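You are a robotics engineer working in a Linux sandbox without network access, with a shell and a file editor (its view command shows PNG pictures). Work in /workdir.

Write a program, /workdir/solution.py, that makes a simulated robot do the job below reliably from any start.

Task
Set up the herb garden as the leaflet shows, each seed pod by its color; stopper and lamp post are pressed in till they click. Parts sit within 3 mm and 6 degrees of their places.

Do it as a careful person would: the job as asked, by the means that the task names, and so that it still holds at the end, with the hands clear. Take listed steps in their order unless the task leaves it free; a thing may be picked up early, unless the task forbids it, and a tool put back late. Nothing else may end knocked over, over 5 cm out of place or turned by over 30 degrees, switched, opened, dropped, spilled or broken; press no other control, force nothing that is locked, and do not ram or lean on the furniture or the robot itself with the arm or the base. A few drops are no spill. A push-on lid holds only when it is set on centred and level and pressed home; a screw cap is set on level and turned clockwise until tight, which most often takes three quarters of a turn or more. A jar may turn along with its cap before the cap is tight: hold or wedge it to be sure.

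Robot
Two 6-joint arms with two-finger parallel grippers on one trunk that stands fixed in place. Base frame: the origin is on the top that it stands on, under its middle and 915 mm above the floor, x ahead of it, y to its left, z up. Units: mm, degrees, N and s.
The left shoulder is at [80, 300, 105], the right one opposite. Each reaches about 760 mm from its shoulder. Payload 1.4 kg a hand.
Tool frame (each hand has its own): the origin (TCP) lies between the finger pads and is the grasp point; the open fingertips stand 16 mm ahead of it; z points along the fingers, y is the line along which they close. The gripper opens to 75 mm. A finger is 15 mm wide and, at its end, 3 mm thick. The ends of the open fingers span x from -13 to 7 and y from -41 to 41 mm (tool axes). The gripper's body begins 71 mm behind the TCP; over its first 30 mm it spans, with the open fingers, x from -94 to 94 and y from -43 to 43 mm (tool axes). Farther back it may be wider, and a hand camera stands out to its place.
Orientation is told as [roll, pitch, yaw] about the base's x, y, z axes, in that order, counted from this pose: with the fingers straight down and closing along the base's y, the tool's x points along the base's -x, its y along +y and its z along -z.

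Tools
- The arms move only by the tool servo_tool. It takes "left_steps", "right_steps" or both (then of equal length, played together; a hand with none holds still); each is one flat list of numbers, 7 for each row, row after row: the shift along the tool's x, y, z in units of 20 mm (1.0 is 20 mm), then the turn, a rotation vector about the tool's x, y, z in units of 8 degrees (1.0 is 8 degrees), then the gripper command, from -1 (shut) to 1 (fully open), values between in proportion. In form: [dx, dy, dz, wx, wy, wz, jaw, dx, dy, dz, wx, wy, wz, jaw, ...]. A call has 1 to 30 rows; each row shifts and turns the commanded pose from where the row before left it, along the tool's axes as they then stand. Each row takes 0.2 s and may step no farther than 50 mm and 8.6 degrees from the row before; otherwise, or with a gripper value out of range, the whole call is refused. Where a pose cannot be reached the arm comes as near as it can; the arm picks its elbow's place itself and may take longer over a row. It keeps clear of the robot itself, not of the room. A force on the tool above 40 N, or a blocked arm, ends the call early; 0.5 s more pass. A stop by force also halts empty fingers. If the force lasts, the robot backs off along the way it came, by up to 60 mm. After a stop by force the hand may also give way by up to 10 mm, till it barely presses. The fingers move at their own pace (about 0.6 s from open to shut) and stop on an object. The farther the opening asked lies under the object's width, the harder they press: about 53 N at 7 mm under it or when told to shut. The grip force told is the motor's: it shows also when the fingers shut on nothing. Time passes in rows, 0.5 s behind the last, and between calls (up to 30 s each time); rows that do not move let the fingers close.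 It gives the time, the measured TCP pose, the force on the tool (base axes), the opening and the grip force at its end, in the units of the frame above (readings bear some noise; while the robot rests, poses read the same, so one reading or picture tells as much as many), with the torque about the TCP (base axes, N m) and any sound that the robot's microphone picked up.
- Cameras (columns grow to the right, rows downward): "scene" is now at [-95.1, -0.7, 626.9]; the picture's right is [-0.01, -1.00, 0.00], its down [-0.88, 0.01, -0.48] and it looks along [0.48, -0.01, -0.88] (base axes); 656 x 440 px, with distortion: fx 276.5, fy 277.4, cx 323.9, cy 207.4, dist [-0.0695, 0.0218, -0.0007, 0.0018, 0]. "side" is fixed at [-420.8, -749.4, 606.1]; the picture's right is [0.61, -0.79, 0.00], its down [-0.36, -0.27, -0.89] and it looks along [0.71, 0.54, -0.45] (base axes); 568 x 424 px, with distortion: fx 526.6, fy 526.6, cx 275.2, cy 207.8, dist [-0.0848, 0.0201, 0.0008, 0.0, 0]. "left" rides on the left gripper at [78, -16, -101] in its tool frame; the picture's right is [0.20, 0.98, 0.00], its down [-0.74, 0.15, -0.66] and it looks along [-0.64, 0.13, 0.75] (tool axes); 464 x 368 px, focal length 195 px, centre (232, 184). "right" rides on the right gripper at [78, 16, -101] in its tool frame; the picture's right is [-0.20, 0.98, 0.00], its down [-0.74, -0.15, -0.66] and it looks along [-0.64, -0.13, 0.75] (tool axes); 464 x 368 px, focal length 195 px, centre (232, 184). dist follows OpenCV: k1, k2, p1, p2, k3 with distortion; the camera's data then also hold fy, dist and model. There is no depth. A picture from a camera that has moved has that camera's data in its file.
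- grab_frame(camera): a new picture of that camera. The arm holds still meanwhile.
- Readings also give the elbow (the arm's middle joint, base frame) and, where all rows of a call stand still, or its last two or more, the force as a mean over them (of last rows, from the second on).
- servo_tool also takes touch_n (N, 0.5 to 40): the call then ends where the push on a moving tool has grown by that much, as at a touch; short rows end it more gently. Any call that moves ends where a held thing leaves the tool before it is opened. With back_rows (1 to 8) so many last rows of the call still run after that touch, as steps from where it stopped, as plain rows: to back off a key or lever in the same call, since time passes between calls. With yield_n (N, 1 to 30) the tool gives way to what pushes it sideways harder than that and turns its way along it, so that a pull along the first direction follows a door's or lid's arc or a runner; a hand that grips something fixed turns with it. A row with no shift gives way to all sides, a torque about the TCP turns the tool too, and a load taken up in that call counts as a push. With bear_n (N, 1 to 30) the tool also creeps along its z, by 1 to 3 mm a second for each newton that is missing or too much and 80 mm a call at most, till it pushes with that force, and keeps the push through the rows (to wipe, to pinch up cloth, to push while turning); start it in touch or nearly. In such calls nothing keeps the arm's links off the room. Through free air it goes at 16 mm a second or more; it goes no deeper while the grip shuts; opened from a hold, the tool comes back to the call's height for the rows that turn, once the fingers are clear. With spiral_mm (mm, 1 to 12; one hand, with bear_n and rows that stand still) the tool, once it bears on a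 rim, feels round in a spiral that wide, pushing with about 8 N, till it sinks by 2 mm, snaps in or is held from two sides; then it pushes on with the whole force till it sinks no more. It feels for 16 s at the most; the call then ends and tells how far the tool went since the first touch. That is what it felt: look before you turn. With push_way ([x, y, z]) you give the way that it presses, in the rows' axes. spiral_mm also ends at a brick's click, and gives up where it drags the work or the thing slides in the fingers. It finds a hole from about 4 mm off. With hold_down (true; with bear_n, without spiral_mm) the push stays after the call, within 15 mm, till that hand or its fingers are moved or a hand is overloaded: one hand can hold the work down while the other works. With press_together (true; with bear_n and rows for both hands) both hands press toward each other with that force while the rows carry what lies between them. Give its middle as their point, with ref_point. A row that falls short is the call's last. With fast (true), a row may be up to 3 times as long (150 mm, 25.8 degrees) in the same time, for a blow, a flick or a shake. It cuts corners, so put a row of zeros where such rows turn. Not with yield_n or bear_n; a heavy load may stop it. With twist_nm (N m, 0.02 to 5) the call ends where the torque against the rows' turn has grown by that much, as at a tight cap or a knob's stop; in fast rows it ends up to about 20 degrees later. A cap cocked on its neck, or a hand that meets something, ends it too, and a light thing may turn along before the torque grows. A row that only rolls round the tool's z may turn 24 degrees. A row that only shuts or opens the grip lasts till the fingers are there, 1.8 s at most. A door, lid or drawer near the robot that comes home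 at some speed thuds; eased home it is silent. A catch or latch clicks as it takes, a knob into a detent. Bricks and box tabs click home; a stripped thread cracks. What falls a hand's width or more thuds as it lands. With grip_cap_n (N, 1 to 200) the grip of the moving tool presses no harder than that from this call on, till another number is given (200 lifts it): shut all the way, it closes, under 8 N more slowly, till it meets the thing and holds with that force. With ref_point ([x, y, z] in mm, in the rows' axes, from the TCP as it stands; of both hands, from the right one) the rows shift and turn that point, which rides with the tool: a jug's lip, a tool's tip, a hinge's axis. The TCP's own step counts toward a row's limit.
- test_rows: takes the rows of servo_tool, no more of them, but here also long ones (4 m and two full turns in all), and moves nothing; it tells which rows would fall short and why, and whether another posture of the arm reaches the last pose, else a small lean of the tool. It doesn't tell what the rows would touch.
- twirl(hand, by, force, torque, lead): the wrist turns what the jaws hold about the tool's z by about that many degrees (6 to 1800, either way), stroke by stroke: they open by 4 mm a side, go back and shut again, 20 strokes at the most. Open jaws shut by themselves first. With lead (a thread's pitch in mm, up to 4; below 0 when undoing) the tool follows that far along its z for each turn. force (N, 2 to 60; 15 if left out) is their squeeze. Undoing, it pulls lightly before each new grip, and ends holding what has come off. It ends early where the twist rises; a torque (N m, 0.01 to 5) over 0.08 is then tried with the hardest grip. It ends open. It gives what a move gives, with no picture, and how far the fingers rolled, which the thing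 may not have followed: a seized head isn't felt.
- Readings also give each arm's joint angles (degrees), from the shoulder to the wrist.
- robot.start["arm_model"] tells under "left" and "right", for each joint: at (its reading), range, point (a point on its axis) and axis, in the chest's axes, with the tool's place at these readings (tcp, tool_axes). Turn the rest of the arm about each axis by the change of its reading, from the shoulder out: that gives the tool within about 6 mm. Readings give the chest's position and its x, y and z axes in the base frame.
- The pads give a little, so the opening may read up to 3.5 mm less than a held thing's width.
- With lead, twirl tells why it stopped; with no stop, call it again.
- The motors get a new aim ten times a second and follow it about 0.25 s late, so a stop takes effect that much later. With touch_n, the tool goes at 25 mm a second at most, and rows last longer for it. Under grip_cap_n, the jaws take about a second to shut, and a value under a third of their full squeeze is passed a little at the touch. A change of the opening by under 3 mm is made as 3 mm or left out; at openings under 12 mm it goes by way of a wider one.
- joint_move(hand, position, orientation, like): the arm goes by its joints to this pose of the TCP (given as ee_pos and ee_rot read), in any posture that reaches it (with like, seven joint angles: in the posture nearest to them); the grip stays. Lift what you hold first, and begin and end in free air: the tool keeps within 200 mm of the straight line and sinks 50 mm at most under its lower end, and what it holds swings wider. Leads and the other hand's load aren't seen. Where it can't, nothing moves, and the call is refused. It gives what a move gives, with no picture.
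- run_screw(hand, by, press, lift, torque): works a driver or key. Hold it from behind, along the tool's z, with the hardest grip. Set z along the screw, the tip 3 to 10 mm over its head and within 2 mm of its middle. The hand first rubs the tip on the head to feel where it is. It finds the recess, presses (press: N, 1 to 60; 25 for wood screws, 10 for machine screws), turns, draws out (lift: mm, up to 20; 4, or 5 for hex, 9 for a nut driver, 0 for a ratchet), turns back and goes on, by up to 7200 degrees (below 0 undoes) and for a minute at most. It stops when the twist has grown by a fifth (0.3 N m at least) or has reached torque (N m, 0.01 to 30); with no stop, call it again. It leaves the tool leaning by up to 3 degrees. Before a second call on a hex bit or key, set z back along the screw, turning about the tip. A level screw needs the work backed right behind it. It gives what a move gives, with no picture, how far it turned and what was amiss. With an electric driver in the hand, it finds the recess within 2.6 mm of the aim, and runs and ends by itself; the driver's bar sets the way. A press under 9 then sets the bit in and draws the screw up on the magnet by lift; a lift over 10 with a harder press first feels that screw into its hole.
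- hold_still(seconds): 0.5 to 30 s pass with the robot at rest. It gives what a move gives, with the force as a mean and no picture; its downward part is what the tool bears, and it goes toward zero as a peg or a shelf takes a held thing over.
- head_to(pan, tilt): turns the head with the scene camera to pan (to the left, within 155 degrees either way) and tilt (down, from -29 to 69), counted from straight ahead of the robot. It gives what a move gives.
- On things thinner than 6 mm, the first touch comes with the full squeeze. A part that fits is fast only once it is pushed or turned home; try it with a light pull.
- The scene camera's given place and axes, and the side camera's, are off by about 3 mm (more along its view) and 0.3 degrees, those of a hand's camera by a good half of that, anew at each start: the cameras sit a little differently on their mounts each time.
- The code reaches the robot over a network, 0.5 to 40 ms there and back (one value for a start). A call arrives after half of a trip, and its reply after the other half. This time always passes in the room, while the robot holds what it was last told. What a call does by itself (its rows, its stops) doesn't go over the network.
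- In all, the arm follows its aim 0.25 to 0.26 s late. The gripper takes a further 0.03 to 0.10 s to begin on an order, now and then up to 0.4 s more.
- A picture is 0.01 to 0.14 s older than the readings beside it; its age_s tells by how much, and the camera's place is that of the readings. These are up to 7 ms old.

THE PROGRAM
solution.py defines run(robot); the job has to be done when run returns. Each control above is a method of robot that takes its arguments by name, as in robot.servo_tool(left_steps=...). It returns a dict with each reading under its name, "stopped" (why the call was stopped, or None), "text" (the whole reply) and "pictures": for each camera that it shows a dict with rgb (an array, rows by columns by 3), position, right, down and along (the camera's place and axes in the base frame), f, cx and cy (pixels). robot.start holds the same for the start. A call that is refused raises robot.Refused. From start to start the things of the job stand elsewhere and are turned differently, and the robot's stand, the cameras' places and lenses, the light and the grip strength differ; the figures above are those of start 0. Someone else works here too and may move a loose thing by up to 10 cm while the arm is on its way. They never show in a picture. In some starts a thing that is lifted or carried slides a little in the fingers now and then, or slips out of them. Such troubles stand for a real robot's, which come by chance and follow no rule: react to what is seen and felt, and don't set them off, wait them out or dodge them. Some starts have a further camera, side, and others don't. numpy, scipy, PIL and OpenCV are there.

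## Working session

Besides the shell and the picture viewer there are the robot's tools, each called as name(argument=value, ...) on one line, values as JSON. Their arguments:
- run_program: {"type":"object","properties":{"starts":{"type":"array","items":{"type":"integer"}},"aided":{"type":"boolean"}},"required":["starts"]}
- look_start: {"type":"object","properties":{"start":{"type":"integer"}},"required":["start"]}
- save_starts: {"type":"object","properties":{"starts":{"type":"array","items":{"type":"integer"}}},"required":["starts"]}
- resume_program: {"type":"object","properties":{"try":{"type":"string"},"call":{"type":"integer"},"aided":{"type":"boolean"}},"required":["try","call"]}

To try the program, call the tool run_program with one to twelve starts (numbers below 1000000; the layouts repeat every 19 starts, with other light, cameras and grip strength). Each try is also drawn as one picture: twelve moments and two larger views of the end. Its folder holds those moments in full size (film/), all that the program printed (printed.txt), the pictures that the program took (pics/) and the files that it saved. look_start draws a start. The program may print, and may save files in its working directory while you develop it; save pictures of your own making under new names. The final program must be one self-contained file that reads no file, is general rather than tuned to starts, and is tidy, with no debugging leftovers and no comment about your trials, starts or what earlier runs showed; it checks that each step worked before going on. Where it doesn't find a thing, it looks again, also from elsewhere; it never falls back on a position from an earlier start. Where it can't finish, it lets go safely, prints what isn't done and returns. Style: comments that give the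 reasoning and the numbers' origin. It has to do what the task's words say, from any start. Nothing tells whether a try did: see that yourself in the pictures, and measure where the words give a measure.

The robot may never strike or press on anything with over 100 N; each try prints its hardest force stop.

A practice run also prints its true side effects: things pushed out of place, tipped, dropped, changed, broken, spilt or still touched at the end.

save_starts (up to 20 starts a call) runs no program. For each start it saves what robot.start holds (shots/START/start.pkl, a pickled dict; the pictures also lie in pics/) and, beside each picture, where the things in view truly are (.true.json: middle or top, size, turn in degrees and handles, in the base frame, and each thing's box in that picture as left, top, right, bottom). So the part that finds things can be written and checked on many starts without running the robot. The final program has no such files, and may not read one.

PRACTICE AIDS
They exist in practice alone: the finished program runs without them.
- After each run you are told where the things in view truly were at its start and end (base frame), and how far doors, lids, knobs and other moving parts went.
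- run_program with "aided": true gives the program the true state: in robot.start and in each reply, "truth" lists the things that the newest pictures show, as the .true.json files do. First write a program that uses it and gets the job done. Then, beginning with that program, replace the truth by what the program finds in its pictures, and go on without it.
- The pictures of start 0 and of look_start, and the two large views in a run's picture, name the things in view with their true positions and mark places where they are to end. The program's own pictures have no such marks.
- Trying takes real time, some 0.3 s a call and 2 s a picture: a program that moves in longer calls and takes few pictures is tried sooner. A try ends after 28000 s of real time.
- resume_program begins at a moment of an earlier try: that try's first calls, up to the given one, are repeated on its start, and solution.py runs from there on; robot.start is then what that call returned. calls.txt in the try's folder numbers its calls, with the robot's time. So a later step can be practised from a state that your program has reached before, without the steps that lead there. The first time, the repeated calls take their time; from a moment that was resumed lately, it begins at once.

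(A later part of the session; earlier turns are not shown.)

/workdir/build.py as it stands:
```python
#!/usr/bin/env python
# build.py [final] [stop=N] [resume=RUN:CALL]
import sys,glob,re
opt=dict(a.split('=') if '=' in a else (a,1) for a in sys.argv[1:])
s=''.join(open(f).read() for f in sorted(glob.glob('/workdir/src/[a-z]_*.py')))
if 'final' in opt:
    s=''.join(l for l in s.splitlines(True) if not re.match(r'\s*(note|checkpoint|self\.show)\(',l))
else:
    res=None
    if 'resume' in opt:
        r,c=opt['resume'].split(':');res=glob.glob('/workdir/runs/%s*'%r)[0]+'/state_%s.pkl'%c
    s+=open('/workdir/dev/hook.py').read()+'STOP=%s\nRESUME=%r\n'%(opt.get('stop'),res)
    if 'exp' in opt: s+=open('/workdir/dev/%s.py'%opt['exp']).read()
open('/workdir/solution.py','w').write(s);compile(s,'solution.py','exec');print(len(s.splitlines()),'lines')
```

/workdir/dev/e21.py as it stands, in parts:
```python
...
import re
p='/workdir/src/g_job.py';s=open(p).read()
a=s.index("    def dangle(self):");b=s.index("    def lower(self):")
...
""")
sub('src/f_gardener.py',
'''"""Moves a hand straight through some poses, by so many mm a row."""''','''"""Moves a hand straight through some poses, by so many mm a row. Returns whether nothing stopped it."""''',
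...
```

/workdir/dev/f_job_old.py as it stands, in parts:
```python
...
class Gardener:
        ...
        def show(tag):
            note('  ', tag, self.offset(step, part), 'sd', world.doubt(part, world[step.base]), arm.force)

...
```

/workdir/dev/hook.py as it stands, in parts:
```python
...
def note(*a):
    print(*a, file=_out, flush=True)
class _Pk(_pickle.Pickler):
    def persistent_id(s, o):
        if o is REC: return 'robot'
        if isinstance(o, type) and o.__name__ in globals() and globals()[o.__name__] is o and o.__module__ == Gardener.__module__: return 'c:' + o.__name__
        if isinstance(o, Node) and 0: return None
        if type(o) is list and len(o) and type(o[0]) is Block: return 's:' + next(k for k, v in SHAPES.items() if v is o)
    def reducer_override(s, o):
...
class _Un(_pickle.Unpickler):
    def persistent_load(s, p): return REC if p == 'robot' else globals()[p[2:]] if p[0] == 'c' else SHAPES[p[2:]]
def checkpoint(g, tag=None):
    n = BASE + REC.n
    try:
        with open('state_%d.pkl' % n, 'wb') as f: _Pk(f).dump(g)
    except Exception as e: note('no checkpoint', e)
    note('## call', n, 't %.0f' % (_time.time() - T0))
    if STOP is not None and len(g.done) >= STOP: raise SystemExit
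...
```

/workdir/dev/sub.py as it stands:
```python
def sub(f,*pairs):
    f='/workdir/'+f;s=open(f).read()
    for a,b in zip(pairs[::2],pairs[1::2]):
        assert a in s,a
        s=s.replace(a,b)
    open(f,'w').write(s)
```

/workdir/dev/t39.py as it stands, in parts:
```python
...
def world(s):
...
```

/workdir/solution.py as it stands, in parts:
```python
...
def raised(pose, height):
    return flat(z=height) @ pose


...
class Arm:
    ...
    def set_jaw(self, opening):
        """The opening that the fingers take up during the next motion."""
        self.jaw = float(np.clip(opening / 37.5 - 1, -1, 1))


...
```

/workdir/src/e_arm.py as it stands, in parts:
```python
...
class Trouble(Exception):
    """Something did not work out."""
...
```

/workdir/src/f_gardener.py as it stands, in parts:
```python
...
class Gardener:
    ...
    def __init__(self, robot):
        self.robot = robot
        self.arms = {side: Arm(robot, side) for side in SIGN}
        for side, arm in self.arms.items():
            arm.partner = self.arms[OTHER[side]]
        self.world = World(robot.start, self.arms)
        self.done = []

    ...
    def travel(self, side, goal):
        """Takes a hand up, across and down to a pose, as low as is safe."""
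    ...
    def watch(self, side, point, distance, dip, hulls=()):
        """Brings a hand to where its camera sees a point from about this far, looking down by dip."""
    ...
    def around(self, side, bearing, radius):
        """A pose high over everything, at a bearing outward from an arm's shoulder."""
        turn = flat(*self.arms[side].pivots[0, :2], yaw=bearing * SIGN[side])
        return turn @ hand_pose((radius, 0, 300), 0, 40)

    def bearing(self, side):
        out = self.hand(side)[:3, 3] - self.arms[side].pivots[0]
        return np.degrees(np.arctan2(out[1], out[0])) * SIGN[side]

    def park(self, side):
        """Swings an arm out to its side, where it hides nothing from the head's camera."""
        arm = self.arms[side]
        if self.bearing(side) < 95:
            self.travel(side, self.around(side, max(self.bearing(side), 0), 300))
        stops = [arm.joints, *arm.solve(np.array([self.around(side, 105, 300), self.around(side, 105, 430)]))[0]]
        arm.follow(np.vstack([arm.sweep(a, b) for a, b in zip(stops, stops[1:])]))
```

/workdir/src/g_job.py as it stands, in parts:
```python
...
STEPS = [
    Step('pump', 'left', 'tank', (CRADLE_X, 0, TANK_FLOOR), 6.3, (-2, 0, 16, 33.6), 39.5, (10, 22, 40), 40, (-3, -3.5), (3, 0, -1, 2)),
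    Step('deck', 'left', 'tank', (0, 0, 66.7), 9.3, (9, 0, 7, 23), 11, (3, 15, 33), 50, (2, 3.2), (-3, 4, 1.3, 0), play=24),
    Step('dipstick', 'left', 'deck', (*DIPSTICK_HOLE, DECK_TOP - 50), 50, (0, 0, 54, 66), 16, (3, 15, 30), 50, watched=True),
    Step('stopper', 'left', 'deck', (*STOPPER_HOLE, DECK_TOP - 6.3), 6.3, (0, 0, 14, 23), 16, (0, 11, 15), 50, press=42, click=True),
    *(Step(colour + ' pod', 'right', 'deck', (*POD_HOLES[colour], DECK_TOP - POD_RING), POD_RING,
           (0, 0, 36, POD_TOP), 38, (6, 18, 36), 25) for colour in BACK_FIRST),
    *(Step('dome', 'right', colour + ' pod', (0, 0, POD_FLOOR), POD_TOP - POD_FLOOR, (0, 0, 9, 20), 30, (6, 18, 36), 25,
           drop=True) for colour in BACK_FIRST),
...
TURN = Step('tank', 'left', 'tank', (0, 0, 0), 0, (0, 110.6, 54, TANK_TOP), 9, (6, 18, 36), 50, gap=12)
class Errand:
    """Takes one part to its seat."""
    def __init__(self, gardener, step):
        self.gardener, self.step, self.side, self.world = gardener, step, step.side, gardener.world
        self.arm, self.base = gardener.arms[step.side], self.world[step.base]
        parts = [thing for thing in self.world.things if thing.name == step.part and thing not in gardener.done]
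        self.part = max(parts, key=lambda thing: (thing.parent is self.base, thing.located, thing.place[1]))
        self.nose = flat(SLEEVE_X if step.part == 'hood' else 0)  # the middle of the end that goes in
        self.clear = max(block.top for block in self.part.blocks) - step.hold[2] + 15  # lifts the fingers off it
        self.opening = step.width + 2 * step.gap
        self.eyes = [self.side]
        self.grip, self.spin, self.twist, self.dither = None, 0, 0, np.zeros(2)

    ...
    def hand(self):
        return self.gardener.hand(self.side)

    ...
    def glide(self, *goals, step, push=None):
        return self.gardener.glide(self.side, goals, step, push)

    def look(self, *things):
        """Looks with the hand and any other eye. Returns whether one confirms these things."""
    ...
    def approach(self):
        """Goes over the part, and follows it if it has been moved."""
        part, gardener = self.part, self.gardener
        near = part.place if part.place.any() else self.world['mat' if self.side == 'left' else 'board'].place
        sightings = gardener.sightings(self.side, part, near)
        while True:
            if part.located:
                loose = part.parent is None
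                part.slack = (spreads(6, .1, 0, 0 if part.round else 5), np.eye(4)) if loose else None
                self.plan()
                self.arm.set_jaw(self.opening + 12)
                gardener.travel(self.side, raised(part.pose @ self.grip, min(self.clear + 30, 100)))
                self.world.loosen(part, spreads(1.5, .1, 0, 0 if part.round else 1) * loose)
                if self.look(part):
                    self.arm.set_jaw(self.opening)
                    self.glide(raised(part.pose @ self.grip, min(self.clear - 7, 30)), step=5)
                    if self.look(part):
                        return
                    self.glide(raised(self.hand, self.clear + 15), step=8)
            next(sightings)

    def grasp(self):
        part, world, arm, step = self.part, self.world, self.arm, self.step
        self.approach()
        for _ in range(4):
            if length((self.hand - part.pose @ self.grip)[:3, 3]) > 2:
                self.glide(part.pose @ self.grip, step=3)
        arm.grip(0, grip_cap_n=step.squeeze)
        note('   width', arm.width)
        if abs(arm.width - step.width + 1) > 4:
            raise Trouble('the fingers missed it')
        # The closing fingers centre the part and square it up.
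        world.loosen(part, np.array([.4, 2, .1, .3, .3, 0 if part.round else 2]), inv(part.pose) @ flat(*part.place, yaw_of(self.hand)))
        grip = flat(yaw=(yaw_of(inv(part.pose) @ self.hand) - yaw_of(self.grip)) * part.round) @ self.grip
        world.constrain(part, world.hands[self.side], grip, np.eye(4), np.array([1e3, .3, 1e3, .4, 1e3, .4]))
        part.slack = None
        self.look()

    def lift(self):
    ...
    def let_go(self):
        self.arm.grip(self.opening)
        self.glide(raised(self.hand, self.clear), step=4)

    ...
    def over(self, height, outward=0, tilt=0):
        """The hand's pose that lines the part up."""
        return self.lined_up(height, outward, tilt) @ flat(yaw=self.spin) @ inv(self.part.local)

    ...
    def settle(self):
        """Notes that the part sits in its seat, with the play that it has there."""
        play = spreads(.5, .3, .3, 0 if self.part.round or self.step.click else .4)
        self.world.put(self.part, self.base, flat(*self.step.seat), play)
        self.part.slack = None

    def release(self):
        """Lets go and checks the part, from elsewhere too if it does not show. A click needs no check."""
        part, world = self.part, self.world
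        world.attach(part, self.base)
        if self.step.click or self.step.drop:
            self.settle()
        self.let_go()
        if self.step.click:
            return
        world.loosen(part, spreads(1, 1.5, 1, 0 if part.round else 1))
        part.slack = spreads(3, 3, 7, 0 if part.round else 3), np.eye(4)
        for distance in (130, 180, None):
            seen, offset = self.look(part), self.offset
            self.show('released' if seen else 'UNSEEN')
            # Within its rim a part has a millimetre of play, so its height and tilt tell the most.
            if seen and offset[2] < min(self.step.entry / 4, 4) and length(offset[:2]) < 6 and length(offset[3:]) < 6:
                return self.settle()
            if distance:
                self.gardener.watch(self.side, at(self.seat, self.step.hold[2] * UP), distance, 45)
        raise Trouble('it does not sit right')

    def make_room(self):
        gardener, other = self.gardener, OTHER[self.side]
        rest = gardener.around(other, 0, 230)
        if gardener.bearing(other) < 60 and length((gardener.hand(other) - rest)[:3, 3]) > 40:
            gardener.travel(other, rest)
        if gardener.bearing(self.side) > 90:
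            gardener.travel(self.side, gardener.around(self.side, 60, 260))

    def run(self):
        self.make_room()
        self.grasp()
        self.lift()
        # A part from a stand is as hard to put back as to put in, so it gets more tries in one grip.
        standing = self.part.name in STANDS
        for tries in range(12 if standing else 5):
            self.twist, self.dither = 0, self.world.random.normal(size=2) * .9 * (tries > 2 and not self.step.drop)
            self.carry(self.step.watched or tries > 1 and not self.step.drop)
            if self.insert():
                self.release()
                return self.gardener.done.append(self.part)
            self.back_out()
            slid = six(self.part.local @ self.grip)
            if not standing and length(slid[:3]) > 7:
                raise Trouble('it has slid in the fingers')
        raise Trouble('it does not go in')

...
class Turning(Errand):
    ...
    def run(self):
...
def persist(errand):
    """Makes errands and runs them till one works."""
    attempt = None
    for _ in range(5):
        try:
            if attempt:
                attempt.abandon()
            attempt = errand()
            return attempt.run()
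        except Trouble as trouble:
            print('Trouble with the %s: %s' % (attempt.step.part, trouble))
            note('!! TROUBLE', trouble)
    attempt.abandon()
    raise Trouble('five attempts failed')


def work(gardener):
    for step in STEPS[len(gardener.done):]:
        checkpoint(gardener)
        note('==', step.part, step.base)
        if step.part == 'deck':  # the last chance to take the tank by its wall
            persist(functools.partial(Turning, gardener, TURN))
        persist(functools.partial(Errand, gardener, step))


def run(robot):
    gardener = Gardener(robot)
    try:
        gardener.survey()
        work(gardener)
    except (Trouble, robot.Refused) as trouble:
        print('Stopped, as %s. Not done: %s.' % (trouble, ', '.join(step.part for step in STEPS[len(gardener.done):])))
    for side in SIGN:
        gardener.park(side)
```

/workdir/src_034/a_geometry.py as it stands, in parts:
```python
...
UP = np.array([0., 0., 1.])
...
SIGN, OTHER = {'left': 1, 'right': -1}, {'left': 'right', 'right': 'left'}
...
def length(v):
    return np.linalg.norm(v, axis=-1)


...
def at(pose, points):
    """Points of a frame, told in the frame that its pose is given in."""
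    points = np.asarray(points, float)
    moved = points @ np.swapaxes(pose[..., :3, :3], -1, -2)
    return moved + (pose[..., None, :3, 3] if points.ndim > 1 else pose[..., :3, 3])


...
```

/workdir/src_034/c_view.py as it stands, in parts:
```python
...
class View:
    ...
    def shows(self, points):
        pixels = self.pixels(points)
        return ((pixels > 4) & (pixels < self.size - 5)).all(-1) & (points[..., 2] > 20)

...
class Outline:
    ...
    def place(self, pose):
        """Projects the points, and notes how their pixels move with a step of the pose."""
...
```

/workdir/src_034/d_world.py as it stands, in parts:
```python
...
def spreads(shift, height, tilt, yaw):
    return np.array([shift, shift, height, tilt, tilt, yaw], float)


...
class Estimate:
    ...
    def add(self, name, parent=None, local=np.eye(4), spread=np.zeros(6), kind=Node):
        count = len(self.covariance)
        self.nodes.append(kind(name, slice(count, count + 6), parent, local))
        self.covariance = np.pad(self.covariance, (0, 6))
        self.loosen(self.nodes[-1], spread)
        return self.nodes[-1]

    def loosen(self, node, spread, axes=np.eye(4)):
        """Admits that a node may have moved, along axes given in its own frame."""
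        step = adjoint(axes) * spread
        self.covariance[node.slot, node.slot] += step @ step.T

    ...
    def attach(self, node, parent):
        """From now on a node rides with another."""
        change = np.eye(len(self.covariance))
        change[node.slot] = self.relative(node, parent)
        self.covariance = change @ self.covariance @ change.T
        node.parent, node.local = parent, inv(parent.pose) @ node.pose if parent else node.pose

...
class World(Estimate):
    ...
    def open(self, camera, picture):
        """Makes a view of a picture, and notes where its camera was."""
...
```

```bash
cd /workdir; cat > dev/e22.py <<'E'
from sub import sub
p='/workdir/src/g_job.py';s=open(p).read()
a=s.index("    def release(self):");b=s.index("    def make_room(self):")
s=s[:a]+'''    def sits(self, side, distances):
        """Whether the part shows in its seat, to a hand that looks from where it is (0) or from these distances."""
        part = self.part
        for distance in distances:
            if distance:
                self.gardener.watch(side, at(self.seat, self.step.hold[2] * UP), distance, 45)
            if self.step.drop:  # it has fallen unseen, so each view starts from the seat
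                self.settle()
            self.world.loosen(part, spreads(1, 1.5, 1, 0 if part.round else 1))
            part.slack = spreads(3, 3, 7, 0 if part.round else 3), np.eye(4)
            seen, offset = self.look(part), self.offset
            self.show('released' if seen else 'UNSEEN')
            # Within its rim a part has a millimetre of play, so its height and tilt tell the most.
            if seen and offset[2] < min(self.step.entry / 4, 4) and length(offset[:2]) < 6 and length(offset[3:]) < 6:
                self.settle()
                return True
        return False

    def release(self):
        """Lets go and checks the part. A click needs no check."""
        self.world.attach(self.part, self.base)
        if self.step.click:
            self.settle()
        self.let_go()
        if not self.step.click and not self.sits(self.side, (0, 130, 180)):
            raise Trouble('it does not sit right')

'''+s[b:]
a=s.index("def work(gardener):");b=s.index("def run(robot):")
s=s[:a]+'''def review(gardener):
    """Looks at the domes with the other hand, as a tilt toward a camera hardly shows. Redoes any that sit askew."""
    for step in STEPS:
        for _ in range(3 * step.drop):
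            errand = Errand(gardener, step)
            errand.eyes = [OTHER[step.side]]
            gardener.make_room(OTHER[step.side])
            note('== review', step.base)
            if errand.sits(OTHER[step.side], (130, 130, 180)):
                break
            print('The dome on the %s sits askew.' % step.base)
            note('!! ASKEW')
            del gardener.done[step]
            persist(functools.partial(Errand, gardener, step))


def work(gardener):
    for step in STEPS[len(gardener.done):]:
        checkpoint(gardener)
        if step.part == 'post':  # the last chance to reach the domes freely
            review(gardener)
        note('==', step.part, step.base)
        if step.part == 'deck':  # the last chance to take the tank by its wall
            persist(functools.partial(Turning, gardener, TURN))
        persist(functools.partial(Errand, gardener, step))


'''+s[b:]
a=s.index("    def make_room(self):");b=s.index("    def run(self):")
s=s[:a]+s[b:]
s=s.replace("self.make_room()","self.gardener.make_room(self.side)")
open(p,'w').write(s)
sub('src/g_job.py',
"""        parts = [thing for thing in self.world.things if thing.name == step.part and thing not in gardener.done]
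        self.part = max(parts, key=lambda thing: (thing.parent is self.base, thing.located, thing.place[1]))
""","""        parts = [thing for thing in self.world.things if thing.name == step.part]
        self.part = max(parts, key=lambda thing: (thing.parent is self.base, thing.parent is None, thing.located, thing.place[1]))
""",
"""                return self.gardener.done.append(self.part)
""","""                self.gardener.done.add(self.step)
                return
""",
"del gardener.done[step]","gardener.done.remove(step)",
"', '.join(step.part for step in STEPS[len(gardener.done):])","', '.join(step.part for step in STEPS if step not in gardener.done)",
"(0, 0, 9, 20), 30","(0, 0, 11, 20), 30",
"""        self.grasp()
        self.lift()
""","""        self.grasp()
        askew = self.part.parent is self.base
        self.lift()
        if askew and self.step.drop:
            raise Trouble('it has to be stood upright first')
""",
"""    for _ in range(5):
        try:""","""    for _ in range(7):
        try:""","five attempts failed","seven attempts failed")
sub('src/f_gardener.py',"        self.done = []","        self.done = set()  # the steps",
"    def park(self, side):",'''    def make_room(self, side):
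        """Takes the other hand away from the tank, and brings this one forward if it is parked."""
        other = OTHER[side]
        rest = self.around(other, 0, 230)
        if self.bearing(other) < 60 and length((self.hand(other) - rest)[:3, 3]) > 40:
            self.travel(other, rest)
        if self.bearing(side) > 90:
            self.travel(side, self.around(side, 60, 260))

    def park(self, side):''')
sub('dev/hook.py',"""        if type(o) is list and len(o)""","""        if isinstance(o, Step): return 'p:%d' % STEPS.index(o)
        if type(o) is list and len(o)""",
"globals()[p[2:]] if p[0] == 'c' else","globals()[p[2:]] if p[0] == 'c' else STEPS[int(p[2:])] if p[0] == 'p' else")
E
PYTHONPATH=/workdir/dev:$PYTHONPATH python dev/e22.py
cat > dev/x8.py <<'E'

_dangle = Errand.dangle
_R = np.random.default_rng()
_TRIED = set()
def dangle(self):
    if self.step not in _TRIED and _R.random() < .6:
        a, r = _R.uniform(0, 2 * np.pi), _R.uniform(2, 4)
        self.dither = r * np.array([np.cos(a), np.sin(a)])
        note('   provoke', self.dither)
        self.glide(self.over(self.step.entry + 10), step=3)
        self.look()
        self.show('seen')
        for height in (6, 4, 2.5, 1.5):
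            self.glide(self.over(self.step.entry + height), step=1.5)
        self.look()
        self.show('hangs')
        _TRIED.add(self.step)
        return True
    _TRIED.add(self.step)
    return _dangle(self)
Errand.dangle = dangle
E
python build.py exp=x8; sed -n '/^class Errand/,/def grip_at/p' src/g_job.py | head -16; sed -n '/    def run(self):/,/^class Turning/p' src/g_job.py | head -45
```

```text
1830 lines
class Errand:
    """Takes one part to its seat."""

    def __init__(self, gardener, step):
        self.gardener, self.step, self.side, self.world = gardener, step, step.side, gardener.world
        self.arm, self.base = gardener.arms[step.side], self.world[step.base]
        parts = [thing for thing in self.world.things if thing.name == step.part]
        self.part = max(parts, key=lambda thing: (thing.parent is self.base, thing.parent is None, thing.located, thing.place[1]))
        self.nose = flat(SLEEVE_X if step.part == 'hood' else 0)  # the middle of the end that goes in
        self.clear = max(block.top for block in self.part.blocks) - step.hold[2] + 15  # lifts the fingers off it
        self.opening = step.width + 2 * step.gap
        self.eyes = [self.side]
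        self.grip, self.spin, self.twist, self.dither = None, 0, 0, np.zeros(2)

    @property
    def hand(self):
    def run(self):
        self.gardener.make_room(self.side)
        self.grasp()
        askew = self.part.parent is self.base
        self.lift()
        if askew and self.step.drop:
            raise Trouble('it has to be stood upright first')
        # A part from a stand is as hard to put back as to put in, so it gets more tries in one grip.
        standing = self.part.name in STANDS
        for tries in range(12 if standing else 5):
            self.twist, self.dither = 0, self.world.random.normal(size=2) * .9 * (tries > 2 and not self.step.drop)
            self.carry(self.step.watched or tries > 1 and not self.step.drop)
            if self.insert():
                self.release()
                self.gardener.done.add(self.step)
                return
            self.back_out()
            slid = six(self.part.local @ self.grip)
            if not standing and length(slid[:3]) > 7:
                raise Trouble('it has slid in the fingers')
        raise Trouble('it does not go in')

    def abandon(self):
        """Frees the hand. What it still holds is set down where it came from."""
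        part, world = self.part, self.world
        if self.arm.holding:
            self.gardener.travel(self.side, raised(part.home, 35) @ inv(part.local))
            self.look()
            self.glide(part.home @ inv(part.local), step=2)
        if part.parent is world.hands[self.side]:
            world.put(part, None, flat(*part.place[:2], TRAY_TOP, yaw_of(part.pose)), spreads(3, .3, .1, 0 if part.round else 3))
            part.located = bool(self.arm.holding)
        part.slack = None
        self.let_go()


class Turning(Errand):
    def run(self):
        if abs(self.best_turn()) < 3:
            return
        self.gardener.make_room(self.side)
        self.grasp()
        tank, grip = self.part.pose, inv(self.part.pose) @ self.hand
        self.glide(*(tank @ flat(yaw=turn) @ grip for turn in np.linspace(0, self.best_turn(), 6)[1:]), step=3)
        turned = flat(*tank[:2, 3], 0, yaw_of(self.hand @ inv(grip)))
```

```bash
cd /workdir; cat > dev/e23.py <<'E'
from sub import sub
sub('src/g_job.py',
"""                if self.look(part):
                    self.arm.set_jaw(self.opening)
                    self.glide(raised(part.pose @ self.grip, min(self.clear - 7, 30)), step=5)
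                    if self.look(part):
""","""                seated = part.parent is self.base  # if it does not show there, the fingers will tell
                if self.look(part) or seated:
                    self.arm.set_jaw(self.opening)
                    self.glide(raised(part.pose @ self.grip, min(self.clear - 7, 30)), step=5)
                    if self.look(part) or seated:
""",
"""        if abs(arm.width - step.width + 1) > 4:
""","""        if abs(arm.width - step.width + 1) > 4:
            if part.parent is self.base:
                world.attach(part, None)
                part.located = False
""")
E
PYTHONPATH=/workdir/dev:$PYTHONPATH python dev/e23.py && python build.py exp=x8 && python -m pyflakes solution.py 2>/dev/null | head
```

```text
1834 lines
```

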